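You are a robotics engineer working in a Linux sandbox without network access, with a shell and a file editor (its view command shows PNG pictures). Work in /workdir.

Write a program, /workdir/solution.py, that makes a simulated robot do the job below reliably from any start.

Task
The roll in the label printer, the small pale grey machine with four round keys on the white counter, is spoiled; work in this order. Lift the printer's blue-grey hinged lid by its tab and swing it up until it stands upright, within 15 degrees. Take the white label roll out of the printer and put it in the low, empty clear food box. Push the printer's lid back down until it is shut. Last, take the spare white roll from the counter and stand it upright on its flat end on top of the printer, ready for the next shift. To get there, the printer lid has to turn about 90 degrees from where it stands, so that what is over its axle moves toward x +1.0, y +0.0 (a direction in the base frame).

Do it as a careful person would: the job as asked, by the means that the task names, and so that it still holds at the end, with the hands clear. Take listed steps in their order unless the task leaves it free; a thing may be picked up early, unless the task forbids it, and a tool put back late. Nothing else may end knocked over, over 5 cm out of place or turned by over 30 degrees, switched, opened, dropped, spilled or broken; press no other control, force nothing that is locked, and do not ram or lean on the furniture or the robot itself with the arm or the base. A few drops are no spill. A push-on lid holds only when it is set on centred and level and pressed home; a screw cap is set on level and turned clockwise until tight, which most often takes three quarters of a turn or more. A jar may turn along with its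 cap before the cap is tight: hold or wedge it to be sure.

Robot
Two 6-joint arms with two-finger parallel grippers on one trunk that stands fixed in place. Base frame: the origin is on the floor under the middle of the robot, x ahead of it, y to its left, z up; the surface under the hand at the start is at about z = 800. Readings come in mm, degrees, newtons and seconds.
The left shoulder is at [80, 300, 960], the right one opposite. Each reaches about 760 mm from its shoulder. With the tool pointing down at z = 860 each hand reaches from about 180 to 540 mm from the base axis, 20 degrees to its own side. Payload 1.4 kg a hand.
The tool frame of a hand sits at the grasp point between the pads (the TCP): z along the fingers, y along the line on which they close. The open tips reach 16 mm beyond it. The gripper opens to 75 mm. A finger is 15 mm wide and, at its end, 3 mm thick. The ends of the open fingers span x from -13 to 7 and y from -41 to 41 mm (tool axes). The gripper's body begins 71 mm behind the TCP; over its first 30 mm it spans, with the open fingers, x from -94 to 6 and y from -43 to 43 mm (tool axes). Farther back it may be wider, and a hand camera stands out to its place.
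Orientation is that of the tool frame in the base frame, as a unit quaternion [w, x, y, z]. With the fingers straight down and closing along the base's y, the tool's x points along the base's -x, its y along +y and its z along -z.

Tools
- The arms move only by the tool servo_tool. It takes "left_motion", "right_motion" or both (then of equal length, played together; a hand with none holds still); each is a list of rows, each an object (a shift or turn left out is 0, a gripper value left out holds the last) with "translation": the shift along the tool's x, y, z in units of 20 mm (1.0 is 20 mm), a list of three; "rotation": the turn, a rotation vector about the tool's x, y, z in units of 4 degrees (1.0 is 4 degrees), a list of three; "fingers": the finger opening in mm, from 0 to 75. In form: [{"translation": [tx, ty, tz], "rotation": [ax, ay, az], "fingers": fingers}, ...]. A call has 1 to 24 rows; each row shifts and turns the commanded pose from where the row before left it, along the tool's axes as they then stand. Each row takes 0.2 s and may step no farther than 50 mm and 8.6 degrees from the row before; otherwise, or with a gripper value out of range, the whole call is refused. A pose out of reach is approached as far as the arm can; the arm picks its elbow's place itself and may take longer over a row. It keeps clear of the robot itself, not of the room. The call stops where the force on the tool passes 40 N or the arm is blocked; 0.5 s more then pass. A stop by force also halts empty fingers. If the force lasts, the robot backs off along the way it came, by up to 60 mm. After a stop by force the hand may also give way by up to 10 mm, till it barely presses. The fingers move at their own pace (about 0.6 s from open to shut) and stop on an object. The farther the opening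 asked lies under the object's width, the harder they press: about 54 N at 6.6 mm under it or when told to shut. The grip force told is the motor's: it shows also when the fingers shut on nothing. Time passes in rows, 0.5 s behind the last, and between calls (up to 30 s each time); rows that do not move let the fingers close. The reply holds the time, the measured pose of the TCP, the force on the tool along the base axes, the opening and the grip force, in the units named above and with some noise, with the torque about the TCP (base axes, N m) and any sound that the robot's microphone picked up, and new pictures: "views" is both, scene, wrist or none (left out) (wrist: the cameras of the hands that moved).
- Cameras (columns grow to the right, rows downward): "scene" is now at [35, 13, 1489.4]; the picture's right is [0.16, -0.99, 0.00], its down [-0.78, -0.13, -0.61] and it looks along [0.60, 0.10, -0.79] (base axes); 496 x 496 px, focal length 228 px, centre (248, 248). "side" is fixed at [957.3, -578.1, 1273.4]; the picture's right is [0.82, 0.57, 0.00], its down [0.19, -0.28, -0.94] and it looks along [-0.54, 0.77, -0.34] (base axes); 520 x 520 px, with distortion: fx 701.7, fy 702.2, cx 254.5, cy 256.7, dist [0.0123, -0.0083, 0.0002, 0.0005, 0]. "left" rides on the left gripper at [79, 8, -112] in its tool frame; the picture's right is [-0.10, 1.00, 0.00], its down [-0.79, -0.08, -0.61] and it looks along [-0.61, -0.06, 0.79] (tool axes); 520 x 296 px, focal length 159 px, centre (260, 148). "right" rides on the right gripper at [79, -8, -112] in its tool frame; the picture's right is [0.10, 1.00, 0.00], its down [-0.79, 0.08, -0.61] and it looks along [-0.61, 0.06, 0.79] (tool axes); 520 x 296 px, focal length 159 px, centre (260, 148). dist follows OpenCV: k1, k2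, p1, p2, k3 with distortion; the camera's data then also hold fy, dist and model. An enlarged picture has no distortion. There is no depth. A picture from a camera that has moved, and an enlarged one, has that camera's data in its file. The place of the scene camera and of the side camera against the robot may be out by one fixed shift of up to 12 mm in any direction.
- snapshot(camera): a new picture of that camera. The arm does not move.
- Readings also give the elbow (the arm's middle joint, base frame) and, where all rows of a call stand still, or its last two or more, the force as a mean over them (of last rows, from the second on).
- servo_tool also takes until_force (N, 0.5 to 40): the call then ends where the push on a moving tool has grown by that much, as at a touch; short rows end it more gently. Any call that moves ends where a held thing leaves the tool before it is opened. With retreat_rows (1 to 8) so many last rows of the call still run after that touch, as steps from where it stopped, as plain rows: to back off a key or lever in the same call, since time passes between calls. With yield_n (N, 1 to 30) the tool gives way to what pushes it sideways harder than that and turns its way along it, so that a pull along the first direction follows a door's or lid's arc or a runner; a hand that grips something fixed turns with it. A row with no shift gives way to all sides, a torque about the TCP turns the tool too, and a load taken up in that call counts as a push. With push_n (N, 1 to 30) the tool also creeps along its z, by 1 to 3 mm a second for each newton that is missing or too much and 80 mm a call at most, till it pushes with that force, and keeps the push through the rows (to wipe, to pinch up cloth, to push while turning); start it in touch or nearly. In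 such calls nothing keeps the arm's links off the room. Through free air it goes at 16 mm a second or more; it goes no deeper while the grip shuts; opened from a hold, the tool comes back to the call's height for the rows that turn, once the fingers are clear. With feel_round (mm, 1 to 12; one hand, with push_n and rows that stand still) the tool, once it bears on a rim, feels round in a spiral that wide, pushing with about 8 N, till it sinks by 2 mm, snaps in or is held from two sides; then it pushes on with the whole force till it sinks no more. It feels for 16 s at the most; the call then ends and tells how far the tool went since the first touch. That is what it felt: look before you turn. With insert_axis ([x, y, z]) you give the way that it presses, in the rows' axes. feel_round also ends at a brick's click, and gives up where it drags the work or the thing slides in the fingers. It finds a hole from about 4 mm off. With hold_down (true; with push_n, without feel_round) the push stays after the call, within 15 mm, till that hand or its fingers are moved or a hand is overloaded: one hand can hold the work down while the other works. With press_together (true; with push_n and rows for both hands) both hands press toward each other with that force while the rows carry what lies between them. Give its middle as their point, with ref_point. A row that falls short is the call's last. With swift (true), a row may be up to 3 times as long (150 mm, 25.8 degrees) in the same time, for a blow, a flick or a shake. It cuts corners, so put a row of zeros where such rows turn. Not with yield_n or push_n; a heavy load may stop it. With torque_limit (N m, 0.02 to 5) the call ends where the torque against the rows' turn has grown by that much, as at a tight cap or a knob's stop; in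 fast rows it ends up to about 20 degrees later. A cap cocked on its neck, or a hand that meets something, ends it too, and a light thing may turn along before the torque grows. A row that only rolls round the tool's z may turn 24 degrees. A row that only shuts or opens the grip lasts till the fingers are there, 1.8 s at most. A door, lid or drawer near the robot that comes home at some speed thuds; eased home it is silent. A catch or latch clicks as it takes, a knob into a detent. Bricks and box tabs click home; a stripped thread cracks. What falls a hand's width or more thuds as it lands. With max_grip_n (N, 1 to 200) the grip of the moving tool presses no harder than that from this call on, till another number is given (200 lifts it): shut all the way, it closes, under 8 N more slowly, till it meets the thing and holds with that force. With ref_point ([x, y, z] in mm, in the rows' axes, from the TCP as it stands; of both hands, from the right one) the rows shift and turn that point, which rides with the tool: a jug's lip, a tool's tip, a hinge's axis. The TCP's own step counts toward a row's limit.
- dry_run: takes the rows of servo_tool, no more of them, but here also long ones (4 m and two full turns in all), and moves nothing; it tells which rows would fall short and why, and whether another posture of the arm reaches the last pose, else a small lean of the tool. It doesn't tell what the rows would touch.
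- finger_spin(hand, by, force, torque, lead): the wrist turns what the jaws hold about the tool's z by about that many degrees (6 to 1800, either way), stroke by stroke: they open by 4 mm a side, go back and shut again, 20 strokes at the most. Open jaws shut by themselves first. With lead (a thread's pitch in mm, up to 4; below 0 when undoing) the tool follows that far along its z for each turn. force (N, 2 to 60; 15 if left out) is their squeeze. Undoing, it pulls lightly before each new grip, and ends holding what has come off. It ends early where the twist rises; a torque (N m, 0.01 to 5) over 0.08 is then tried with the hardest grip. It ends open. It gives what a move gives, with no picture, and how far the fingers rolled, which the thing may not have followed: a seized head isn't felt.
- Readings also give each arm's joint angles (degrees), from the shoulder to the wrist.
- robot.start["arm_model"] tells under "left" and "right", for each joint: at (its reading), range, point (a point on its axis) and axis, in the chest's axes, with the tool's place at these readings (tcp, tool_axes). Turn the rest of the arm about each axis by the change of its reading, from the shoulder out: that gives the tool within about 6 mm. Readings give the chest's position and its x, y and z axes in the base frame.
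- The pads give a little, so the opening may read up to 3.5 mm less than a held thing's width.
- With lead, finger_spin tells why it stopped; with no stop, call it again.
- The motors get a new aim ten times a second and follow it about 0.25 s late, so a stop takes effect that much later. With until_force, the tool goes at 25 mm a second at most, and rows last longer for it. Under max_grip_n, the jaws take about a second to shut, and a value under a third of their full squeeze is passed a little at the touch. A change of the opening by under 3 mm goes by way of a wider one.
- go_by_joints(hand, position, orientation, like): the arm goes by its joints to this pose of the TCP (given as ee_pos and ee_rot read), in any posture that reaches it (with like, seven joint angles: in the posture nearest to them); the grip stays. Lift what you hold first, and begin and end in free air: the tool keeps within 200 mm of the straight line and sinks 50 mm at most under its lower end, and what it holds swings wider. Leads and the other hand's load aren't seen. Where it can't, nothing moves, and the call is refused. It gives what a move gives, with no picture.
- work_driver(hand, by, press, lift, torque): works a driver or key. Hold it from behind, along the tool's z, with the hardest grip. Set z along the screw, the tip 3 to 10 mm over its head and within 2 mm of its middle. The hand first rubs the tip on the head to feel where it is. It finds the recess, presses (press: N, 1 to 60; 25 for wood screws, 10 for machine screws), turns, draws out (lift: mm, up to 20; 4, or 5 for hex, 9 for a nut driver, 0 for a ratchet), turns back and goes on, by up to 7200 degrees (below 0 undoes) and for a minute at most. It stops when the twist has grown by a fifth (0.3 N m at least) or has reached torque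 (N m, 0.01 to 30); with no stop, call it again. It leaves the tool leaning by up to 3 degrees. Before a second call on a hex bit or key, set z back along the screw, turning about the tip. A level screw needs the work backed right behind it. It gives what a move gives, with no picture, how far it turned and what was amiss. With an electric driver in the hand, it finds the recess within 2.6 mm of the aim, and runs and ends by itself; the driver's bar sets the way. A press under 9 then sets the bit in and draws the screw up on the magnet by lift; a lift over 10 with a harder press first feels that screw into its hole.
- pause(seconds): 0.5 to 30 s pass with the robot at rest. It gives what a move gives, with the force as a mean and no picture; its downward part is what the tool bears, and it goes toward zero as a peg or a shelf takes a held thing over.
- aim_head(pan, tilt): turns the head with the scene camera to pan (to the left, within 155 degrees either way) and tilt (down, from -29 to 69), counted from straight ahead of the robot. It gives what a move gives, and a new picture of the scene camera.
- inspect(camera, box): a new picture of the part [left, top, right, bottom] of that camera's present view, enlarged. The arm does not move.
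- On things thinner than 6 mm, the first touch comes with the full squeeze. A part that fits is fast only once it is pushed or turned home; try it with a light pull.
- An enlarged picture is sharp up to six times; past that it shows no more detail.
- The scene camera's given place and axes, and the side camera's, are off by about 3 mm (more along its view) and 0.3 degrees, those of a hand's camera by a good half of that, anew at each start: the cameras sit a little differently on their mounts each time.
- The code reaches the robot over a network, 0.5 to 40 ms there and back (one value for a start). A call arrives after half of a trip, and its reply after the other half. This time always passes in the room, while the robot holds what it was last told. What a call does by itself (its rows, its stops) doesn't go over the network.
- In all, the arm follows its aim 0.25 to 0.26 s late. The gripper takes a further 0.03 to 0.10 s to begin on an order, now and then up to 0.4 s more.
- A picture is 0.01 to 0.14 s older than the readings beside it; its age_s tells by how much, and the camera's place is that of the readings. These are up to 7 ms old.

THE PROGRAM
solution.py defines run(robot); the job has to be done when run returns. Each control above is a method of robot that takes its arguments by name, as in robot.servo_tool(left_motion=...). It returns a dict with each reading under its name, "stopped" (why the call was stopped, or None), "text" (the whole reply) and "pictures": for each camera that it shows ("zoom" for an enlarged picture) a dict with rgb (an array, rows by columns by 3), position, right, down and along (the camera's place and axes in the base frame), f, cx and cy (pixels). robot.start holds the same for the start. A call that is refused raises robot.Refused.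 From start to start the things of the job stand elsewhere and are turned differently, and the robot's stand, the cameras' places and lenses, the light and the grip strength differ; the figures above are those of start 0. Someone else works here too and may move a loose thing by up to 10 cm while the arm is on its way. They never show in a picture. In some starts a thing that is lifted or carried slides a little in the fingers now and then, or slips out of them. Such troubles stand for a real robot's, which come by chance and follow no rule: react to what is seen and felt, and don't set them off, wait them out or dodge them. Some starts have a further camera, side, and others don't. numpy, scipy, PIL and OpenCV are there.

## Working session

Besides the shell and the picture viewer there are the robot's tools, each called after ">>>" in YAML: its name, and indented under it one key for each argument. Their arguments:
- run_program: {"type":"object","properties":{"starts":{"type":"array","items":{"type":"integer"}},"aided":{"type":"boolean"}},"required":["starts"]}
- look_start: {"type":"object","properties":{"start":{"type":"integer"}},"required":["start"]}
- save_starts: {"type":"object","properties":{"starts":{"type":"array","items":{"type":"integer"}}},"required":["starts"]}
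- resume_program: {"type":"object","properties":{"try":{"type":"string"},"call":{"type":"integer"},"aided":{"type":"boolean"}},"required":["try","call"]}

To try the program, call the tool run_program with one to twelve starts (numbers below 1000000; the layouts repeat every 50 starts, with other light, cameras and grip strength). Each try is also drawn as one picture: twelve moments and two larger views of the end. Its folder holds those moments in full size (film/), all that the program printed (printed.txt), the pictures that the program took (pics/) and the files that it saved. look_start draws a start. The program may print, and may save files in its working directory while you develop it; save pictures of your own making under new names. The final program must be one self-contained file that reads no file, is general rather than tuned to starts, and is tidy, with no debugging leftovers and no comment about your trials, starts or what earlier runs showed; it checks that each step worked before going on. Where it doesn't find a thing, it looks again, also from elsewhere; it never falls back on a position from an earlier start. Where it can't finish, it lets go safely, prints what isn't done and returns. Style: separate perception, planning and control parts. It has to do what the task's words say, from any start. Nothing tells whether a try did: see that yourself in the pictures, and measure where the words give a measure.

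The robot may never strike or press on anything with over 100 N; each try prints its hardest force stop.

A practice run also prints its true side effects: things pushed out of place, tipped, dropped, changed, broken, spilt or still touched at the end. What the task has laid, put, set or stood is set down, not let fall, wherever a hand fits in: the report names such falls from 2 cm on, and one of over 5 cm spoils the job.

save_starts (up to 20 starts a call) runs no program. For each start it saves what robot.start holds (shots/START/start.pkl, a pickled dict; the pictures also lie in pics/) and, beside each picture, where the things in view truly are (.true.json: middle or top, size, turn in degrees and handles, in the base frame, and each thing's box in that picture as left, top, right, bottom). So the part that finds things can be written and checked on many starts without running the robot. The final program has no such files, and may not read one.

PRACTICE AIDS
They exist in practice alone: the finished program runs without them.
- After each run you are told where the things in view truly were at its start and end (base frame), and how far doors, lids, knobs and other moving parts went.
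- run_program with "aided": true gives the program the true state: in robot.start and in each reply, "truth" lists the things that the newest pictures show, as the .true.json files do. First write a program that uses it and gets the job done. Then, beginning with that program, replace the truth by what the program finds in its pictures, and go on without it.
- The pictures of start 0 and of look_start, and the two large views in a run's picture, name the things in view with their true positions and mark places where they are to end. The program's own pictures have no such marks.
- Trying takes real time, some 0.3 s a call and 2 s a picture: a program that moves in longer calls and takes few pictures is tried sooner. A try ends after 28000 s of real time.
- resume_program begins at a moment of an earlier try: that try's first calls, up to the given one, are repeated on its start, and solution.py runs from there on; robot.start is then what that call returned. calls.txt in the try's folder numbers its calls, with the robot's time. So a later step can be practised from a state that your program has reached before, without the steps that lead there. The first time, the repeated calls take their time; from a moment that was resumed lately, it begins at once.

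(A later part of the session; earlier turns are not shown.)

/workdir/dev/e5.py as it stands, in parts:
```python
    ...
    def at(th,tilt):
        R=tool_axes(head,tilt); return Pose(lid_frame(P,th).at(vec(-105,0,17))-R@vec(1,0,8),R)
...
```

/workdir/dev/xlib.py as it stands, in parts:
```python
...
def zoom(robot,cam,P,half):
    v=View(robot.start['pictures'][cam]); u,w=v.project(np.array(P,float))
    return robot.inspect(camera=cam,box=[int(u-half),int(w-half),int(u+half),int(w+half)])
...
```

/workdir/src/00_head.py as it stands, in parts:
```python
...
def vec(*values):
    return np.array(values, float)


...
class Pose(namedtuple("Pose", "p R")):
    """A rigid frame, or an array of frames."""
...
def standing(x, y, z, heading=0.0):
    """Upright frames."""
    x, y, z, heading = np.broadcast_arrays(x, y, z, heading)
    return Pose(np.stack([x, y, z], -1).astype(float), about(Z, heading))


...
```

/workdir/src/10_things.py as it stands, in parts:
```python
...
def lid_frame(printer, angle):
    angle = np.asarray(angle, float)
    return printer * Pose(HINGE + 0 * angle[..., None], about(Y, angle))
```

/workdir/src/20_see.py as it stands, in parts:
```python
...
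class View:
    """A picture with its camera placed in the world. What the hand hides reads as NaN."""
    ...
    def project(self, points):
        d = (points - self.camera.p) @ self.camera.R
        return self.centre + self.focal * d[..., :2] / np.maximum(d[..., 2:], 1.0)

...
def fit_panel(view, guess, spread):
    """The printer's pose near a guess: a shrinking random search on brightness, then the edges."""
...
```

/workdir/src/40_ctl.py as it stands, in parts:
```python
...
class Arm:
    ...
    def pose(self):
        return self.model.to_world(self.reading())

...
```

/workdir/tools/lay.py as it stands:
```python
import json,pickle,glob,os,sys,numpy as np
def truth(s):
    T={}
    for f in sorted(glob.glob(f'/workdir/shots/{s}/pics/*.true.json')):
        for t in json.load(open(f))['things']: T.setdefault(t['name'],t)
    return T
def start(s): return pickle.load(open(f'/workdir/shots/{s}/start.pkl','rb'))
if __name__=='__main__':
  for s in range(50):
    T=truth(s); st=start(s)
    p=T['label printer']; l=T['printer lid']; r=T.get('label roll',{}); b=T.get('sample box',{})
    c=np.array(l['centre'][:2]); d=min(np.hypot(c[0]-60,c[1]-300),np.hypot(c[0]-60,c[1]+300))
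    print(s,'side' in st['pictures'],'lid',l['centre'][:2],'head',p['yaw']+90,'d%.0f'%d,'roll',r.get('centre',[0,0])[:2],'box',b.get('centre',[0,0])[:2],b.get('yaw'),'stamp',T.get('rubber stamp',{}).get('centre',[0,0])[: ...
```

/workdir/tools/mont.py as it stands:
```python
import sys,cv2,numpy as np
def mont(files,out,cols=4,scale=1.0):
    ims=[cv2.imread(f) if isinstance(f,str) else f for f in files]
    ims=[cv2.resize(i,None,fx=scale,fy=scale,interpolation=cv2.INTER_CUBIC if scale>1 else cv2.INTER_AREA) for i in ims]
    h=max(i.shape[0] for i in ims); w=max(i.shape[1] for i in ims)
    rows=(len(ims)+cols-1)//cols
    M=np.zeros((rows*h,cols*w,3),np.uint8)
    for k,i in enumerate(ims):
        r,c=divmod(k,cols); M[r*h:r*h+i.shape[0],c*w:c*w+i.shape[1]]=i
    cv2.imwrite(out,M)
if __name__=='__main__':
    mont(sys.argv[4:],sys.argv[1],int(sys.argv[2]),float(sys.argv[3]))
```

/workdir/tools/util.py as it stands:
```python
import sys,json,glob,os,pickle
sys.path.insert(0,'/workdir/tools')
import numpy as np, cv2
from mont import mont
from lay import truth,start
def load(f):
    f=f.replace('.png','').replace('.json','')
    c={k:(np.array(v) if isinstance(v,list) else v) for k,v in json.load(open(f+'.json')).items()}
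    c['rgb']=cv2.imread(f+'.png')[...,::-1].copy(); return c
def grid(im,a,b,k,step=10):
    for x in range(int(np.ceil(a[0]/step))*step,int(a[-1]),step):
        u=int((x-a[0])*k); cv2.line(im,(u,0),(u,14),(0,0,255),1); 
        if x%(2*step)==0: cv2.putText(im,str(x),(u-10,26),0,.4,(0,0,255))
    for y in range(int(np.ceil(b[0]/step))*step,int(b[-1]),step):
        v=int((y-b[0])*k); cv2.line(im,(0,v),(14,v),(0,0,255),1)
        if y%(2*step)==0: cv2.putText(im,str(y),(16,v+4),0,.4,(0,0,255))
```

View /workdir/view/a.png

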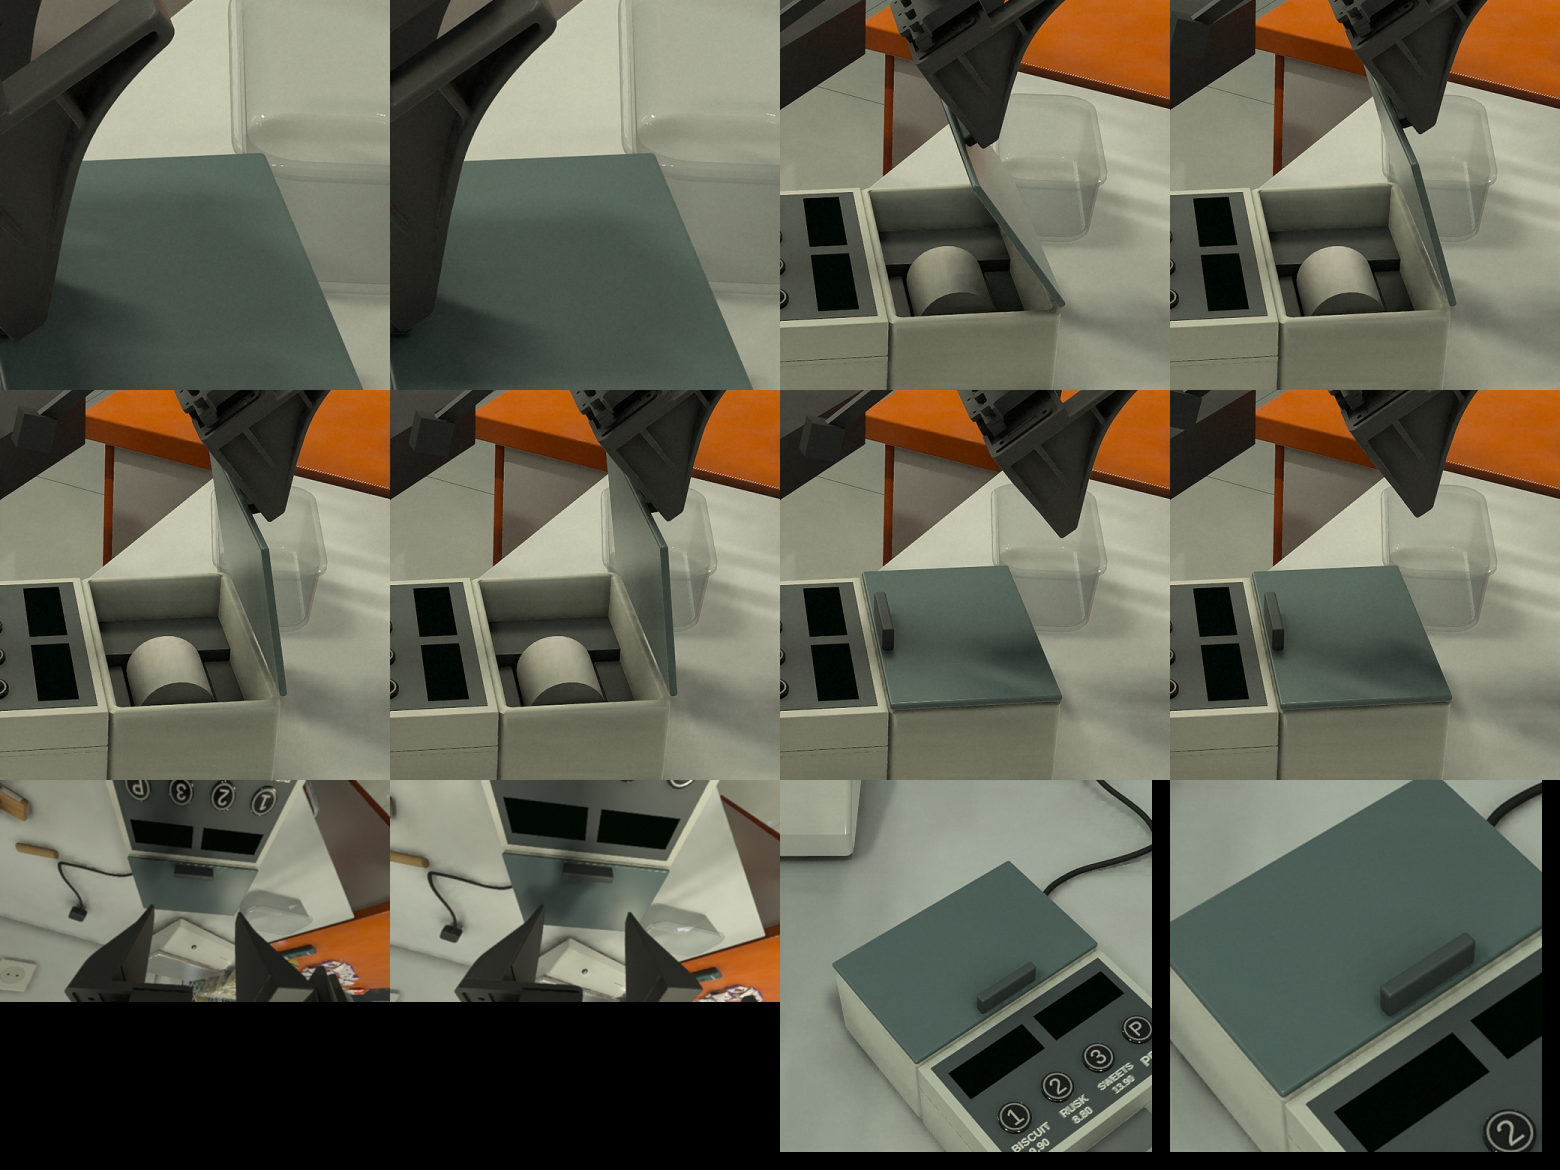

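```bash
cd /workdir; cat >> tools/util.py <<'E'
def src(*names):
    import __main__
    for f in sorted(glob.glob('/workdir/src/*.py')):
        exec(compile(open(f).read(),f,'exec'),__main__.__dict__)
    np.set_printoptions(precision=1,suppress=True,linewidth=200)
def canvas(v,k=2,gamma=.7): return cv2.resize((255*(v.rgb[...,::-1]/255)**gamma).astype(np.uint8),None,fx=k,fy=k,interpolation=cv2.INTER_CUBIC)
def poly(im,v,pts,col=(0,0,255),k=2,closed=True):
    cv2.polylines(im,[np.round(((v.project(np.array(pts,float))+.5)*k-.5)*16).astype(np.int32)],closed,col,1,cv2.LINE_AA,4)
def wire(im,v,F,lo,hi,col=(0,0,255),k=2):
    c=lambda z:[F.at(np.array(p,float)) for p in ((lo[0],lo[1],z),(hi[0],lo[1],z),(hi[0],hi[1],z),(lo[0],hi[1],z))]
    poly(im,v,c(lo[2]),col,k); poly(im,v,c(hi[2]),col,k)
    for a,b in zip(c(lo[2]),c(hi[2])): poly(im,v,[a,b],col,k)
def ring(im,v,c,ax,r,col=(0,255,0),k=2):
    ax=np.array(ax,float); a=np.cross(ax,[.3,.5,.8]); a/=np.linalg.norm(a); b=np.cross(ax,a); t=np.linspace(0,6.283,48)[:,None]
    poly(im,v,c+r*(np.cos(t)*a+np.sin(t)*b),col,k)
def true_P(s):
    import __main__ as m
    l=truth(s)['printer lid']; h=truth(s)['label printer']['yaw']+90
    return m.standing(*l['pivot'][:2],885,h)*m.Pose(np.array([-166.,0,0]),np.eye(3))
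E
cat > /tmp/t.py <<'E'
exec(open('/workdir/tools/util.py').read()); src()
ims=[]
def over(f,s,th,crop,k,roll=False):
    v=View(load(f)); P=fit_panel(v,true_P(s),(8,8,6,.2,.2,.5)); print(P.support,P.pose.p); P=P.pose; im=canvas(v,k); L=lid_frame(P,th)
    wire(im,v,L,(-110,-85,-3),(0,85,2),k=k); wire(im,v,L,(-108,-25,2),(-100,25,21),(0,255,255),k)
    if roll:
        wire(im,v,P,(61,-80,-60),(161,80,0),(255,255,0),k)
        for y in(-29,29): ring(im,v,P.at(vec(111,y,-38)),P.R[:,1],27,k=k)
    ims.append(im[crop[1]*k:crop[3]*k,crop[0]*k:crop[2]*k])
z=sorted(glob.glob('/workdir/runs/008_start34/pics/*zoom.png'))
over('/workdir/runs/004_start4/pics/015_zoom',4,0,(150,130,520,370),2)
over(z[16],34,0,(90,140,460,400),2)
over(z[9],34,81.7,(60,130,430,470),2,True)
over(z[17],34,0,(220,230,470,420),3)
mont(ims,'/workdir/view/a.png',2)
E
python3 /tmp/t.py
```

```text
0.6428571428571429 [443.6  11.8 891. ]
0.8931297709923665 [403.  -54.8 888.8]
0.8410636982065552 [408.6 -73.8 903.3]
0.6926406926406926 [400.4 -54.8 892.3]
```

View /workdir/view/a.png

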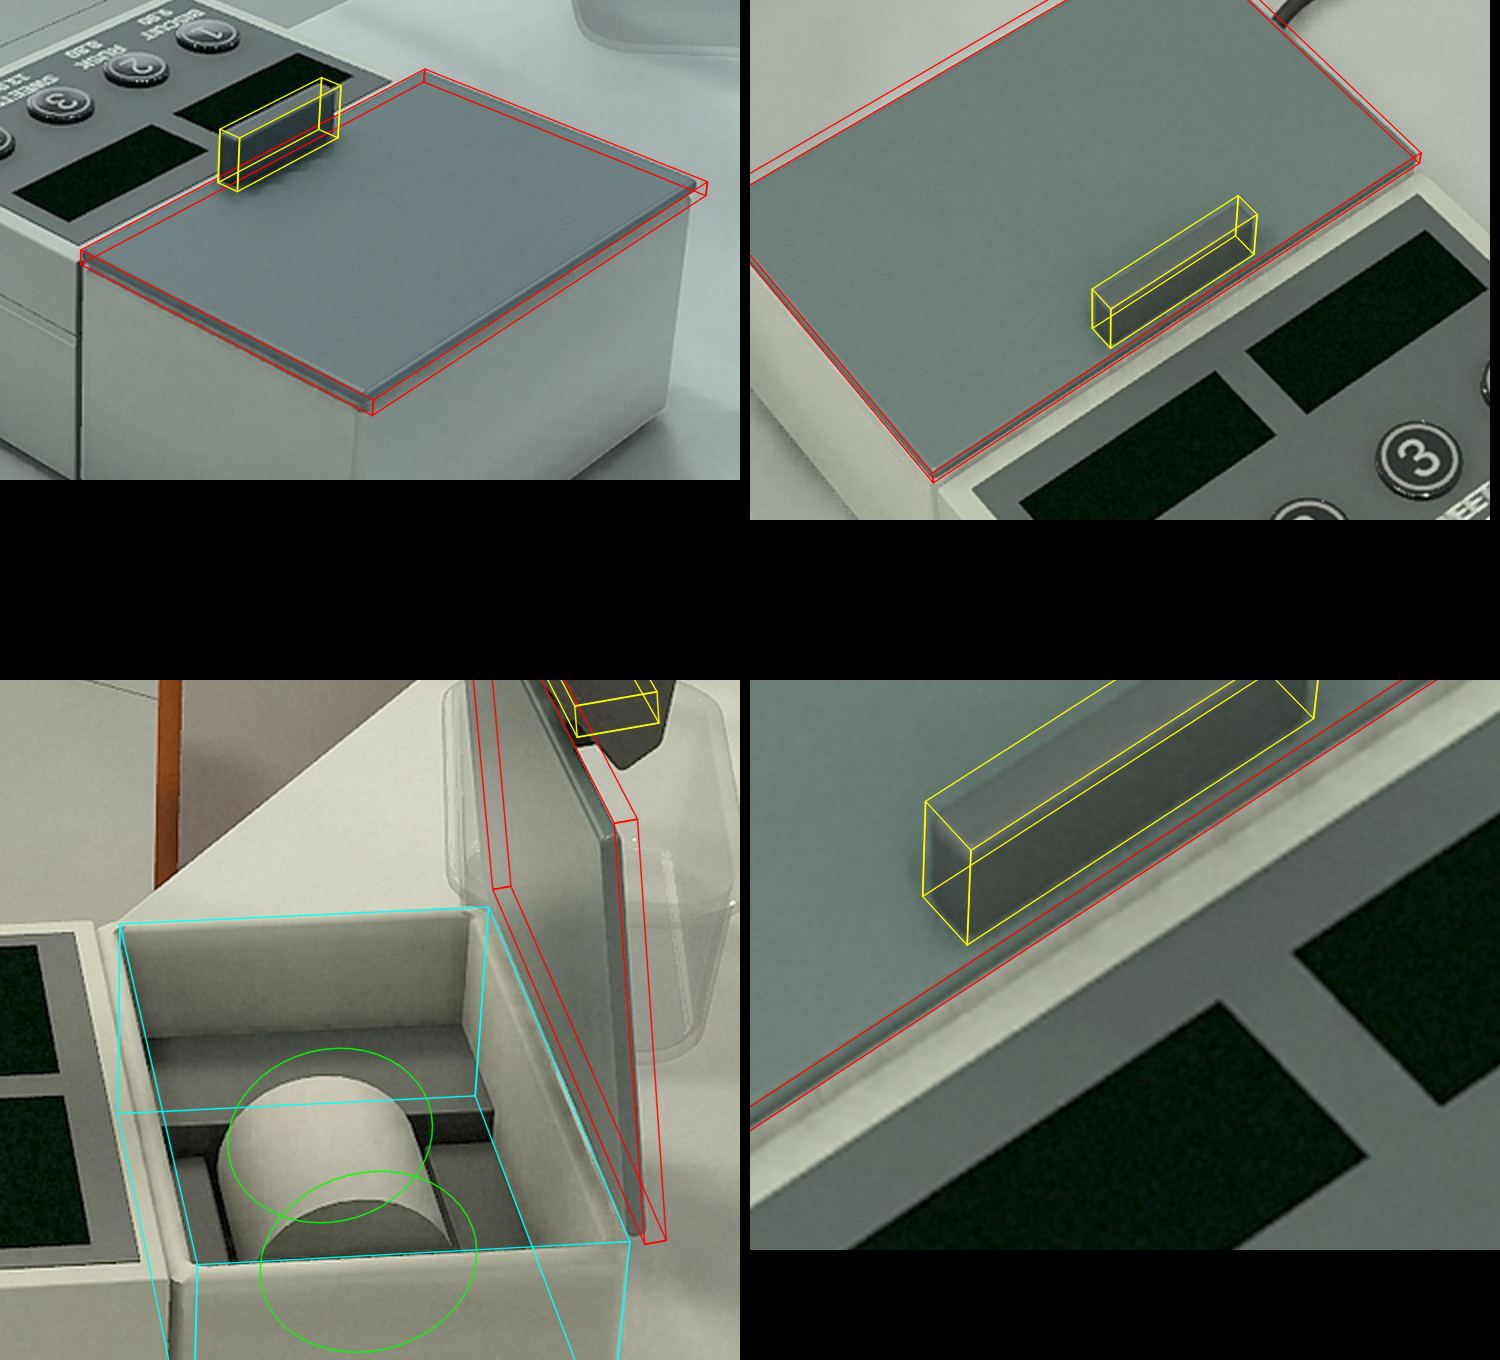

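```bash
cd /workdir; ls; ls src dev tools; cat b.sh; cat src/00_head.py
```

```text
__pycache__
b.sh
dev
pics
runs
shots
solution.py
src
start0
tools
view
dev:
base.py
e1.py
e2.py
e3.py
e4.py
e5.py
kin.py
vis.py
xlib.py

src:
00_head.py
10_things.py
20_see.py
40_ctl.py

tools:
lay.py
mont.py
summ.py
util.py
#!/bin/bash
cd /workdir; cat src/00_head.py src/10_things.py src/20_see.py $(ls src/3*.py 2>/dev/null) src/40_ctl.py "$@" > solution.py; python3 -m py_compile solution.py
"""Change the roll of a label printer with two arms.

Parts: geometry and kinematics, perception, planning, control, and the job itself.
Lengths are in mm and angles in degrees. The world frame is the base frame as the scene
camera sees it; each arm is calibrated into that frame by looking at the printer's key panel.
"""
import math
from collections import namedtuple

import cv2
import numpy as np
from scipy.optimize import least_squares
from scipy.spatial.transform import Rotation


class Trouble(Exception):
    """A step could not be done."""


# ======================================================================================
# Geometry
# ======================================================================================

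X, Y, Z = np.eye(3)
SIDES = {"left": 1, "right": -1}


def vec(*values):
    return np.array(values, float)


def unit(v):
    return v / (np.linalg.norm(v, axis=-1, keepdims=True) + 1e-12)


def turn(rotvec):
    """Rotation matrices from rotation vectors in degrees."""
    rotvec = np.asarray(rotvec, float)
    flat = Rotation.from_rotvec(rotvec.reshape(-1, 3), degrees=True).as_matrix()
    return flat.reshape(rotvec.shape[:-1] + (3, 3))


def about(axis, angle):
    return turn(np.asarray(angle, float)[..., None] * axis)


def rotvec_of(R):
    return Rotation.from_matrix(R).as_rotvec(degrees=True)


def apply(R, v):
    return np.einsum("...ij,...j->...i", R, v)


def bearing(v):
    return np.degrees(np.arctan2(v[..., 1], v[..., 0]))


class Pose(namedtuple("Pose", "p R")):
    """A rigid frame, or an array of frames."""

    def __mul__(self, other):
        return Pose(self.at(other.p), self.R @ other.R)

    def inverse(self):
        back = np.swapaxes(self.R, -1, -2)
        return Pose(-apply(back, self.p), back)

    def at(self, point):
        return self.p + apply(self.R, point)

    def local(self, point):
        return self.inverse().at(point)

    def carry(self, points):
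        """A list of points placed by every frame of the array."""
        return self.p[..., None, :] + points @ np.swapaxes(self.R, -1, -2)

    def shifted(self, shift):
        return Pose(self.p + shift, self.R)

    def pick(self, index):
        return Pose(self.p[index], self.R[index])

    def toward(self, other, share):
        return Pose(self.p + (other.p - self.p) * share,
                    self.R @ turn(rotvec_of(self.R.T @ other.R) * share))

    def gap(self, other):
        """Distance and angle to another frame."""
        return np.linalg.norm(other.p - self.p), np.linalg.norm(rotvec_of(self.R.T @ other.R))


def stack(poses):
    return Pose(np.array([q.p for q in poses]), np.array([q.R for q in poses]))


def standing(x, y, z, heading=0.0):
    """Upright frames."""
    x, y, z, heading = np.broadcast_arrays(x, y, z, heading)
    return Pose(np.stack([x, y, z], -1).astype(float), about(Z, heading))


def tool_axes(heading, tilt, roll=0.0):
    """The tool pointing down, then tilted toward the heading, then rolled about itself."""
    return about(Z, heading) @ about(-Y, tilt) @ np.diag([-1.0, 1.0, -1.0]) @ about(Z, roll)


# ======================================================================================
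# Kinematics
# ======================================================================================

UPPER_ARM, FOREARM, FOREARM_BEND, WRIST_LINK = 264.0, 252.2, math.radians(13.76), 74.0
SHOULDER_OFFSET, HAND_LENGTH, HAND_OFFSET = 20.0, 166.4, 44.0
JOINT_LOW = vec(-148, -88, 2, -88, 2, -118)
JOINT_HIGH = vec(173, 118, 175, 88, 178, 118)


def arm_foot(side):
    return vec(60, 300 * SIDES[side], 960)


def arm_plane(azimuth):
    """The normal of the arm's plane, and the direction in it at an angle from straight up."""
    out = np.stack([np.cos(azimuth), np.sin(azimuth), 0 * azimuth], -1)
    return np.cross(Z, out), lambda a: np.sin(a)[..., None] * out + np.cos(a)[..., None] * Z


def skeleton(side, joints):
    """Shoulder, elbow, wrist pitch and wrist yaw points, and the tool's pose."""
    sign, q = SIDES[side], np.moveaxis(np.radians(joints), -1, 0)
    normal, along = arm_plane(-sign * q[0])
    pitch = q[1] + q[2] + q[3]
    shoulder = arm_foot(side) + SHOULDER_OFFSET * along(0 * pitch + math.pi / 2)
    elbow = shoulder + UPPER_ARM * along(q[1])
    wrist = elbow + FOREARM * along(q[1] + q[2] - FOREARM_BEND)
    hand = wrist + WRIST_LINK * along(pitch)
    yaw, roll = (sign * (q[4] - math.pi / 2))[..., None], (-sign * q[5])[..., None]
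    z, under = np.cos(yaw) * along(pitch) + np.sin(yaw) * normal, along(pitch + math.pi / 2)
    x = np.cos(roll) * under + np.sin(roll) * np.cross(z, under)
    tool = Pose(hand + HAND_LENGTH * z + HAND_OFFSET * x, np.stack([x, np.cross(z, x), z], -1))
    return np.stack([shoulder, elbow, wrist, hand], -2), tool


def forward(side, joints):
    return skeleton(side, joints)[1]


def inverse(side, tool):
    """Joint angles for tool poses, and how many mm the arm could still stretch."""
    sign, x, z = SIDES[side], tool.R[..., :, 0], tool.R[..., :, 2]
    hand = tool.p - HAND_LENGTH * z - HAND_OFFSET * x - arm_foot(side)
    azimuth = np.arctan2(hand[..., 1], hand[..., 0])
    normal, along = arm_plane(azimuth)
    outward = (z * along(0 * azimuth + math.pi / 2)).sum(-1)
    pitch = (np.arctan2(outward, z[..., 2]) + math.pi / 4) % (2 * math.pi) - math.pi / 4
    out = np.hypot(hand[..., 0], hand[..., 1]) - SHOULDER_OFFSET - WRIST_LINK * np.sin(pitch)
    up = hand[..., 2] - WRIST_LINK * np.cos(pitch)
    span = np.hypot(out, up)
    bend = np.arccos(np.clip((span ** 2 - UPPER_ARM ** 2 - FOREARM ** 2) / (2 * UPPER_ARM * FOREARM), -1, 1))
    lean = np.arctan2(out, up) - np.arctan2(FOREARM * np.sin(bend), UPPER_ARM + FOREARM * np.cos(bend))
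    under = along(pitch + math.pi / 2)
    roll = np.arctan2((x * np.cross(z, under)).sum(-1), (x * under).sum(-1))
    yaw = math.pi / 2 + sign * np.arcsin(np.clip((z * normal).sum(-1), -1, 1))
    elbow = bend + FOREARM_BEND
    joints = np.stack([-sign * azimuth, lean, elbow, pitch - lean - elbow, yaw, -sign * roll], -1)
    return np.degrees(joints), UPPER_ARM + FOREARM - span


class ArmModel:
    """Maps an arm's readings to the world: joint offsets, a shift, and sag at the shoulder."""

    PRIOR_MEAN = vec(0, 0, 0, 0, 0, 0, 0, 0, 0, 0.7)
    PRIOR_SPREAD = vec(0.7, 0.7, 1.0, 2.5, 2.0, 2.5, 14, 14, 8, 0.4)

    def __init__(self, side):
        self.side, self.errors, self.sightings = side, self.PRIOR_MEAN.copy(), []

    @staticmethod
    def _offsets(joints, errors):
        links = np.cumsum(np.radians(joints[..., 1:4]), -1) - vec(0, FOREARM_BEND, 0)
        load = np.sin(links) @ vec(0.45, 0.35, 0.2)
        return errors[:6] + (errors[9] * load)[..., None] * vec(0, 1, 0, 0, 0, 0)

    def pose(self, joints, errors=None):
        errors = self.errors if errors is None else errors
        return forward(self.side, joints + self._offsets(joints, errors)).shifted(errors[6:9])

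    def joints(self, tool):
        """Joint readings that put the tool at world poses, and the stretch left."""
        joints, spare = inverse(self.side, tool.shifted(-self.errors[6:9]))
        return joints - self._offsets(joints, self.errors), spare

    def freedom(self, tool):
        """How far the poses are from the arm's limits, in degrees or mm; negative beyond them."""
        joints, spare = self.joints(tool)
        inside = np.minimum(joints - JOINT_LOW, JOINT_HIGH - joints).min(-1)
        return np.minimum(inside, spare * 0.5 - 3)

    def to_world(self, reading):
        return self.pose(inverse(self.side, reading)[0])

    def to_reading(self, tool):
        return forward(self.side, self.joints(tool)[0])

    def learn(self, reading, in_tool, in_world, covariance):
        """Refit to one more sighting of a landmark, known in the world and seen from the tool."""
        weight = np.linalg.inv(np.linalg.cholesky(covariance + np.diag([0.6] * 3 + [0.25] * 3) ** 2))
        self.sightings.append((inverse(self.side, reading)[0], in_tool, in_world, weight))
        fit = least_squares(self._misfit, self.errors, loss="soft_l1", f_scale=2.0, x_scale=self.PRIOR_SPREAD)
        self.errors = fit.x

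    def _misfit(self, errors):
        parts = [(errors - self.PRIOR_MEAN) / self.PRIOR_SPREAD]
        for joints, in_tool, in_world, weight in self.sightings:
            off = in_world.inverse() * self.pose(joints, errors) * in_tool
            parts.append(weight @ np.concatenate([off.p, rotvec_of(off.R)]))
        return np.concatenate(parts)
```

```bash
cd /workdir; cat src/10_things.py src/20_see.py
```

```text
# ======================================================================================
# The things of the job
# ======================================================================================

COUNTER = 800.0

# The printer's frame: origin in the middle of its key panel, x toward the hinge, z up.
PANEL_HEIGHT = COUNTER + 85.0
HINGE = vec(166, 0, 3)
HALF_WIDTH = 85.0
FRONT, BAY_START = -56.0, 55.0
PANEL = (-49.1, 48.4, 78.0)                 # the dark plate: from x, to x, half width
DISPLAY = (12.6, 37.8, 5.3, 70.9)           # each window: from x, to x, from |y|, to |y|
KEY_X, KEY_YS, KEY_TOP = -17.0, (-56.25, -18.75, 18.75, 56.25), 3.3
KEY_RING = (8.1, 10.35)

# The lid's frame: origin on the hinge, axes as the printer's while the lid is shut.
LID_LENGTH, LID_HALF_THICK = 110.0, 2.5
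TAB_X, TAB_HALF_THICK, TAB_HALF_WIDTH, TAB_TOP = -104.0, 4.0, 25.0, 21.0

ROLL_RADIUS, ROLL_LENGTH, CORE_RADIUS = 27.0, 58.0, 8.0
BOX_HALF, BOX_HEIGHT = vec(81, 45), 61.0

# The hand, in the tool's frame.
HAND_CAMERA = vec(79, 0, -112)
FINGER_OUTLINE = [(6.5, 14, 3), (-7, 14, 3), (-20, 0, 4.5), (-33, -15, 6), (-50, -34, 14), (-80, -52, 22),
                  (-96, -57, 25), (-96, -68, 25), (6.5, -68, 25), (6.5, -54, 24), (6.5, -15, 6)]  # x, z, thickness


def lid_frame(printer, angle):
    angle = np.asarray(angle, float)
    return printer * Pose(HINGE + 0 * angle[..., None], about(Y, angle))


# ======================================================================================
# Perception
# ======================================================================================

class View:
    """A picture with its camera placed in the world. What the hand hides reads as NaN."""

    def __init__(self, picture, correction=None):
        self.rgb = np.asarray(picture["rgb"]).astype(np.float32)
        axes = np.stack([picture["right"], picture["down"], picture["along"]], 1)
        self.camera = Pose(np.array(picture["position"], float), Rotation.from_matrix(axes).as_matrix())
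        if correction is not None:
            self.camera = correction * self.camera
        self.focal, self.centre = picture["f"], vec(picture["cx"], picture["cy"]) - 0.5
        self.grey = self.rgb.mean(2)
        self.hidden = np.zeros(self.grey.shape, np.uint8)

    def project(self, points):
        d = (points - self.camera.p) @ self.camera.R
        return self.centre + self.focal * d[..., :2] / np.maximum(d[..., 2:], 1.0)

    def on_level(self, pixels, height):
        """Where the rays through pixels meet a level plane."""
        flat = (pixels - self.centre) / self.focal
        rays = np.concatenate([flat, np.ones_like(flat[..., :1])], -1) @ self.camera.R.T
        return self.camera.p + rays * ((height - self.camera.p[2]) / rays[..., 2:])

    def pixels_per_mm(self, point):
        return self.focal / np.linalg.norm(point - self.camera.p)

    def hide(self, points):
        """Mask the convex solid spanned by these points."""
        ahead = points[(points - self.camera.p) @ self.camera.R[:, 2] > 10]
        if len(ahead) > 2:
            hull = cv2.convexHull(np.clip(self.project(ahead), -5000, 5000).astype(np.int32))
            cv2.fillConvexPoly(self.hidden, hull, 1)

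    def smooth(self, blur, image=None):
        image = self.grey if image is None else image
        shown = (self.hidden == 0).astype(np.float32)
        weight = cv2.GaussianBlur(shown, (0, 0), blur)
        out = cv2.GaussianBlur(image * shown, (0, 0), blur) / (weight + 1e-6)
        return np.where(shown > 0, out, np.nan).astype(np.float32)

    @staticmethod
    def sample(image, pixels):
        flat = pixels.reshape(-1, 2).astype(np.float32)
        padded = np.concatenate([flat, np.zeros((-len(flat) % 2048, 2), np.float32)]).reshape(-1, 2048, 2)
        values = cv2.remap(image, padded, None, cv2.INTER_LINEAR, borderValue=(np.nan,) * 3)
        return values.reshape((-1,) + image.shape[2:])[:len(flat)].reshape(pixels.shape[:-1] + image.shape[2:])


# ---- Edge models: rows of (point, tangent, direction toward the brighter side) ----

def line_edges(start, end, bright, gap=4.0):
    start, end = vec(*start), vec(*end)
    count = max(3, int(np.linalg.norm(end - start) / gap))
    points = start + np.linspace(0.05, 0.95, count)[:, None] * (end - start)
    return np.stack(np.broadcast_arrays(points, unit(end - start), vec(*bright)), 1)


def dark_rectangle_edges(x0, x1, y0, y1):
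    return np.concatenate([line_edges((x0, y0, 0), (x0, y1, 0), -X), line_edges((x1, y0, 0), (x1, y1, 0), X),
                           line_edges((x0, y0, 0), (x1, y0, 0), -Y), line_edges((x0, y1, 0), (x1, y1, 0), Y)])


def circle_edges(centre, radius, outward, count):
    out = apply(about(Z, np.arange(count) * 360 / count), X)
    return np.stack([centre + radius * out, np.cross(Z, out), outward * out], 1)


PANEL_EDGES = np.concatenate(
    [dark_rectangle_edges(PANEL[0], PANEL[1], -PANEL[2], PANEL[2]), dark_rectangle_edges(*DISPLAY),
     dark_rectangle_edges(DISPLAY[0], DISPLAY[1], -DISPLAY[3], -DISPLAY[2])]
    + [circle_edges(vec(KEY_X, y, KEY_TOP), radius, outward, 10)
       for y in KEY_YS for radius, outward in zip(KEY_RING, (1, -1))])

Fit = namedtuple("Fit", "pose support covariance")


def nudged(pose, change):
    """Poses shifted and turned in their own axes by six numbers each."""
    return pose * Pose(change[..., :3], turn(change[..., 3:]))


def edge_frames(view, edges, pose):
    """Pixels of edge points, the unit normals toward their bright side, and pixels per mm along these."""
    points = pose.carry(edges[:, 0])
    pixels = view.project(points)
    normal = unit(view.project(points + edges[:, 1] @ pose.R.T) - pixels)[:, ::-1] * vec(1, -1)
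    scale = ((view.project(points + edges[:, 2] @ pose.R.T) - pixels) * normal).sum(1)
    return pixels, normal * np.sign(scale)[:, None], np.abs(scale)


def find_edges(view, image, pixels, normal, reach):
    """The steepest rise of brightness within reach of each pixel: its place and its strength."""
    steps = np.linspace(-1, 1, 25)
    offsets, rows = steps * reach[:, None], np.arange(len(pixels))
    n, t = normal[:, None], normal[:, None, ::-1] * vec(-1, 1)
    at = pixels[:, None] + offsets[..., None] * n
    rise = np.mean([view.sample(image, at + 0.7 * n + k * t) - view.sample(image, at - 0.7 * n + k * t)
                    for k in (-1.5, 0, 1.5)], 0)
    shown, rise = np.isfinite(rise).all(1), np.nan_to_num(rise)
    best = np.argmax(rise * (1 - 0.4 * steps ** 2), 1)
    near = np.abs(offsets - offsets[rows, best][:, None]) < np.maximum(1.5, reach / 6)[:, None]
    weight = np.maximum(rise - 0.6 * rise[rows, best][:, None], 0) * near
    place = (weight * offsets).sum(1) / (weight.sum(1) + 1e-9)
    strength = np.where((best > 0) & (best < len(steps) - 1), rise[rows, best], 0)
    return pixels + place[:, None] * normal, np.where(shown, strength, np.nan)


def fit_edges(view, image, edges, pose, spread, reaches, faintest):
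    """Refine a pose on the picture's edges. Support is the share of the visible edges that agree."""
    change, prior = np.zeros(6), np.diag(np.asarray(spread, float) ** -2)
    for reach in reaches:
        pixels, normal, scale = edge_frames(view, edges, nudged(pose, change))
        found, strength = find_edges(view, image, pixels, normal, np.maximum(reach * scale, 1.5))
        usable = np.nan_to_num(strength) > faintest

        def misfit(c):
            return ((view.project(nudged(pose, c).carry(edges[:, 0])) - found) * normal).sum(-1)

        for _ in range(4):
            off = misfit(change)
            slope = (misfit(change + 0.01 * np.eye(6)) - off).T / 0.01
            weight = 4 * usable / (1 + (off / np.maximum(0.25 * reach * scale, 0.3)) ** 2) ** 2
            information = slope.T @ (weight[:, None] * slope) + prior
            change = change - np.linalg.solve(information, slope.T @ (weight * off) + prior @ change)
    agree = usable & (np.abs(misfit(change)) < np.maximum(0.6 * scale, 0.7))
    support = agree.sum() / max(np.isfinite(strength).sum(), 0.55 * len(edges))
    return Fit(nudged(pose, change), support, 4 * np.linalg.inv(information))


def correlation(values, pattern):
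    """Correlation of each row of values with the pattern; rows that are mostly hidden score low."""
    shown = np.isfinite(values)
    count = shown.sum(-1, keepdims=True) + 1e-9
    values = np.nan_to_num(values)
    a = (values - values.sum(-1, keepdims=True) / count) * shown
    b = (pattern - (pattern * shown).sum(-1, keepdims=True) / count) * shown
    score = (a * b).sum(-1) / np.sqrt((a * a).sum(-1) * (b * b).sum(-1) + 1e-6)
    return score * np.clip(count[..., 0] / (0.55 * len(pattern)), 0, 1)


# ---- The printer ----

def panel_pattern(blur, gap):
    """Points on the printer's top and how bright they look through a blur."""
    x, y = np.meshgrid(np.arange(FRONT - 20, BAY_START + 20), np.arange(-HALF_WIDTH - 20, HALF_WIDTH + 21))
    tone = np.full(x.shape, 0.85)
    plate = (x > PANEL[0]) & (x < PANEL[1]) & (abs(y) < PANEL[2])
    tone[plate] = 0.38
    tone[plate & (x > KEY_X - 27) & (x < KEY_X - 14) & (abs(y) < 70)] = 0.52
    tone[(x > DISPLAY[0]) & (x < DISPLAY[1]) & (abs(y) > DISPLAY[2]) & (abs(y) < DISPLAY[3])] = 0.02
    tone[(x > BAY_START + 1) & (abs(y) < HALF_WIDTH)] = 0.45
    for key_y in KEY_YS:
        tone[np.hypot(x - KEY_X, y - key_y) < 11] = 0.3
    keep = ((x % gap == 0) & (y % gap == 0) & (x >= FRONT - blur) & (x <= BAY_START)
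            & (abs(y) <= HALF_WIDTH + blur))
    return np.stack([x[keep], y[keep], 0 * x[keep]], 1), cv2.GaussianBlur(tone, (0, 0), blur)[keep]


def panel_scores(view, poses, blur, gap):
    points, tone = panel_pattern(blur, gap)
    image = view.smooth(0.7 * blur * view.pixels_per_mm(poses.p.mean(0)))
    batches = np.array_split(np.arange(len(poses.p)), len(poses.p) // 4000 + 1)
    return np.concatenate([correlation(view.sample(image, view.project(poses.pick(b).carry(points))), tone)
                           for b in batches])


def fit_panel(view, guess, spread):
    """The printer's pose near a guess: a shrinking random search on brightness, then the edges."""
    image = view.smooth(0.6, 255 * (view.grey / 255) ** 1.2)
    random, spread, fits = np.random.default_rng(0), np.asarray(spread, float), []
    for _ in range(4):
        mean, shape = np.zeros(6), np.diag(spread)
        for blur in (6, 5, 4, 3, 2.5, 2, 1.5, 1.5):
            changes = mean + random.normal(size=(1200, 6)) @ shape.T
            scores = panel_scores(view, nudged(guess, changes), blur, 7) - 0.003 * ((changes / spread) ** 2).sum(1)
            best = changes[np.argsort(-scores)[:30]]
            mean, shape = best.mean(0), np.linalg.cholesky(1.5 * np.cov(best.T) + np.diag(spread / 100) ** 2)
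        fits.append(fit_edges(view, image, PANEL_EDGES, nudged(guess, mean), 3 * spread, (3, 2, 1.2, 1.2), 4))
        if fits[-1].support > 0.8:
            break
    return max(fits, key=lambda fit: fit.support)


def search_panel(view, region):
    """The likeliest pose of the printer in a region (x from, x to, y from, y to) of the counter."""
    x, y, heading = np.meshgrid(np.arange(*region[:2], 8), np.arange(*region[2:], 8), np.arange(-180, 180, 10))
    poses = standing(x.ravel(), y.ravel(), PANEL_HEIGHT, heading.ravel())
    poses = poses.pick(np.argsort(-panel_scores(view, poses, 6, 14))[:400])
    return poses.pick(np.argmax(panel_scores(view, poses, 4, 5)))


def hand_solids(opening):
    """Corner points of the fingers and of the gripper's body, in the tool's frame."""
    body = np.array([(x, y, z) for x in (-96, 7) for y in (-45, 45) for z in (-64, -100)], float)
    solids = [body]
    for sign in (1, -1):
        for part in (FINGER_OUTLINE[:4] + FINGER_OUTLINE[-1:], FINGER_OUTLINE[3:]):
            solids.append(np.array([(x + 2.5 * np.sign(x), sign * (opening / 2 + y), z + 2)
                                    for x, z, thick in part for y in (-2.5, thick + 4)]))
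    return solids
```

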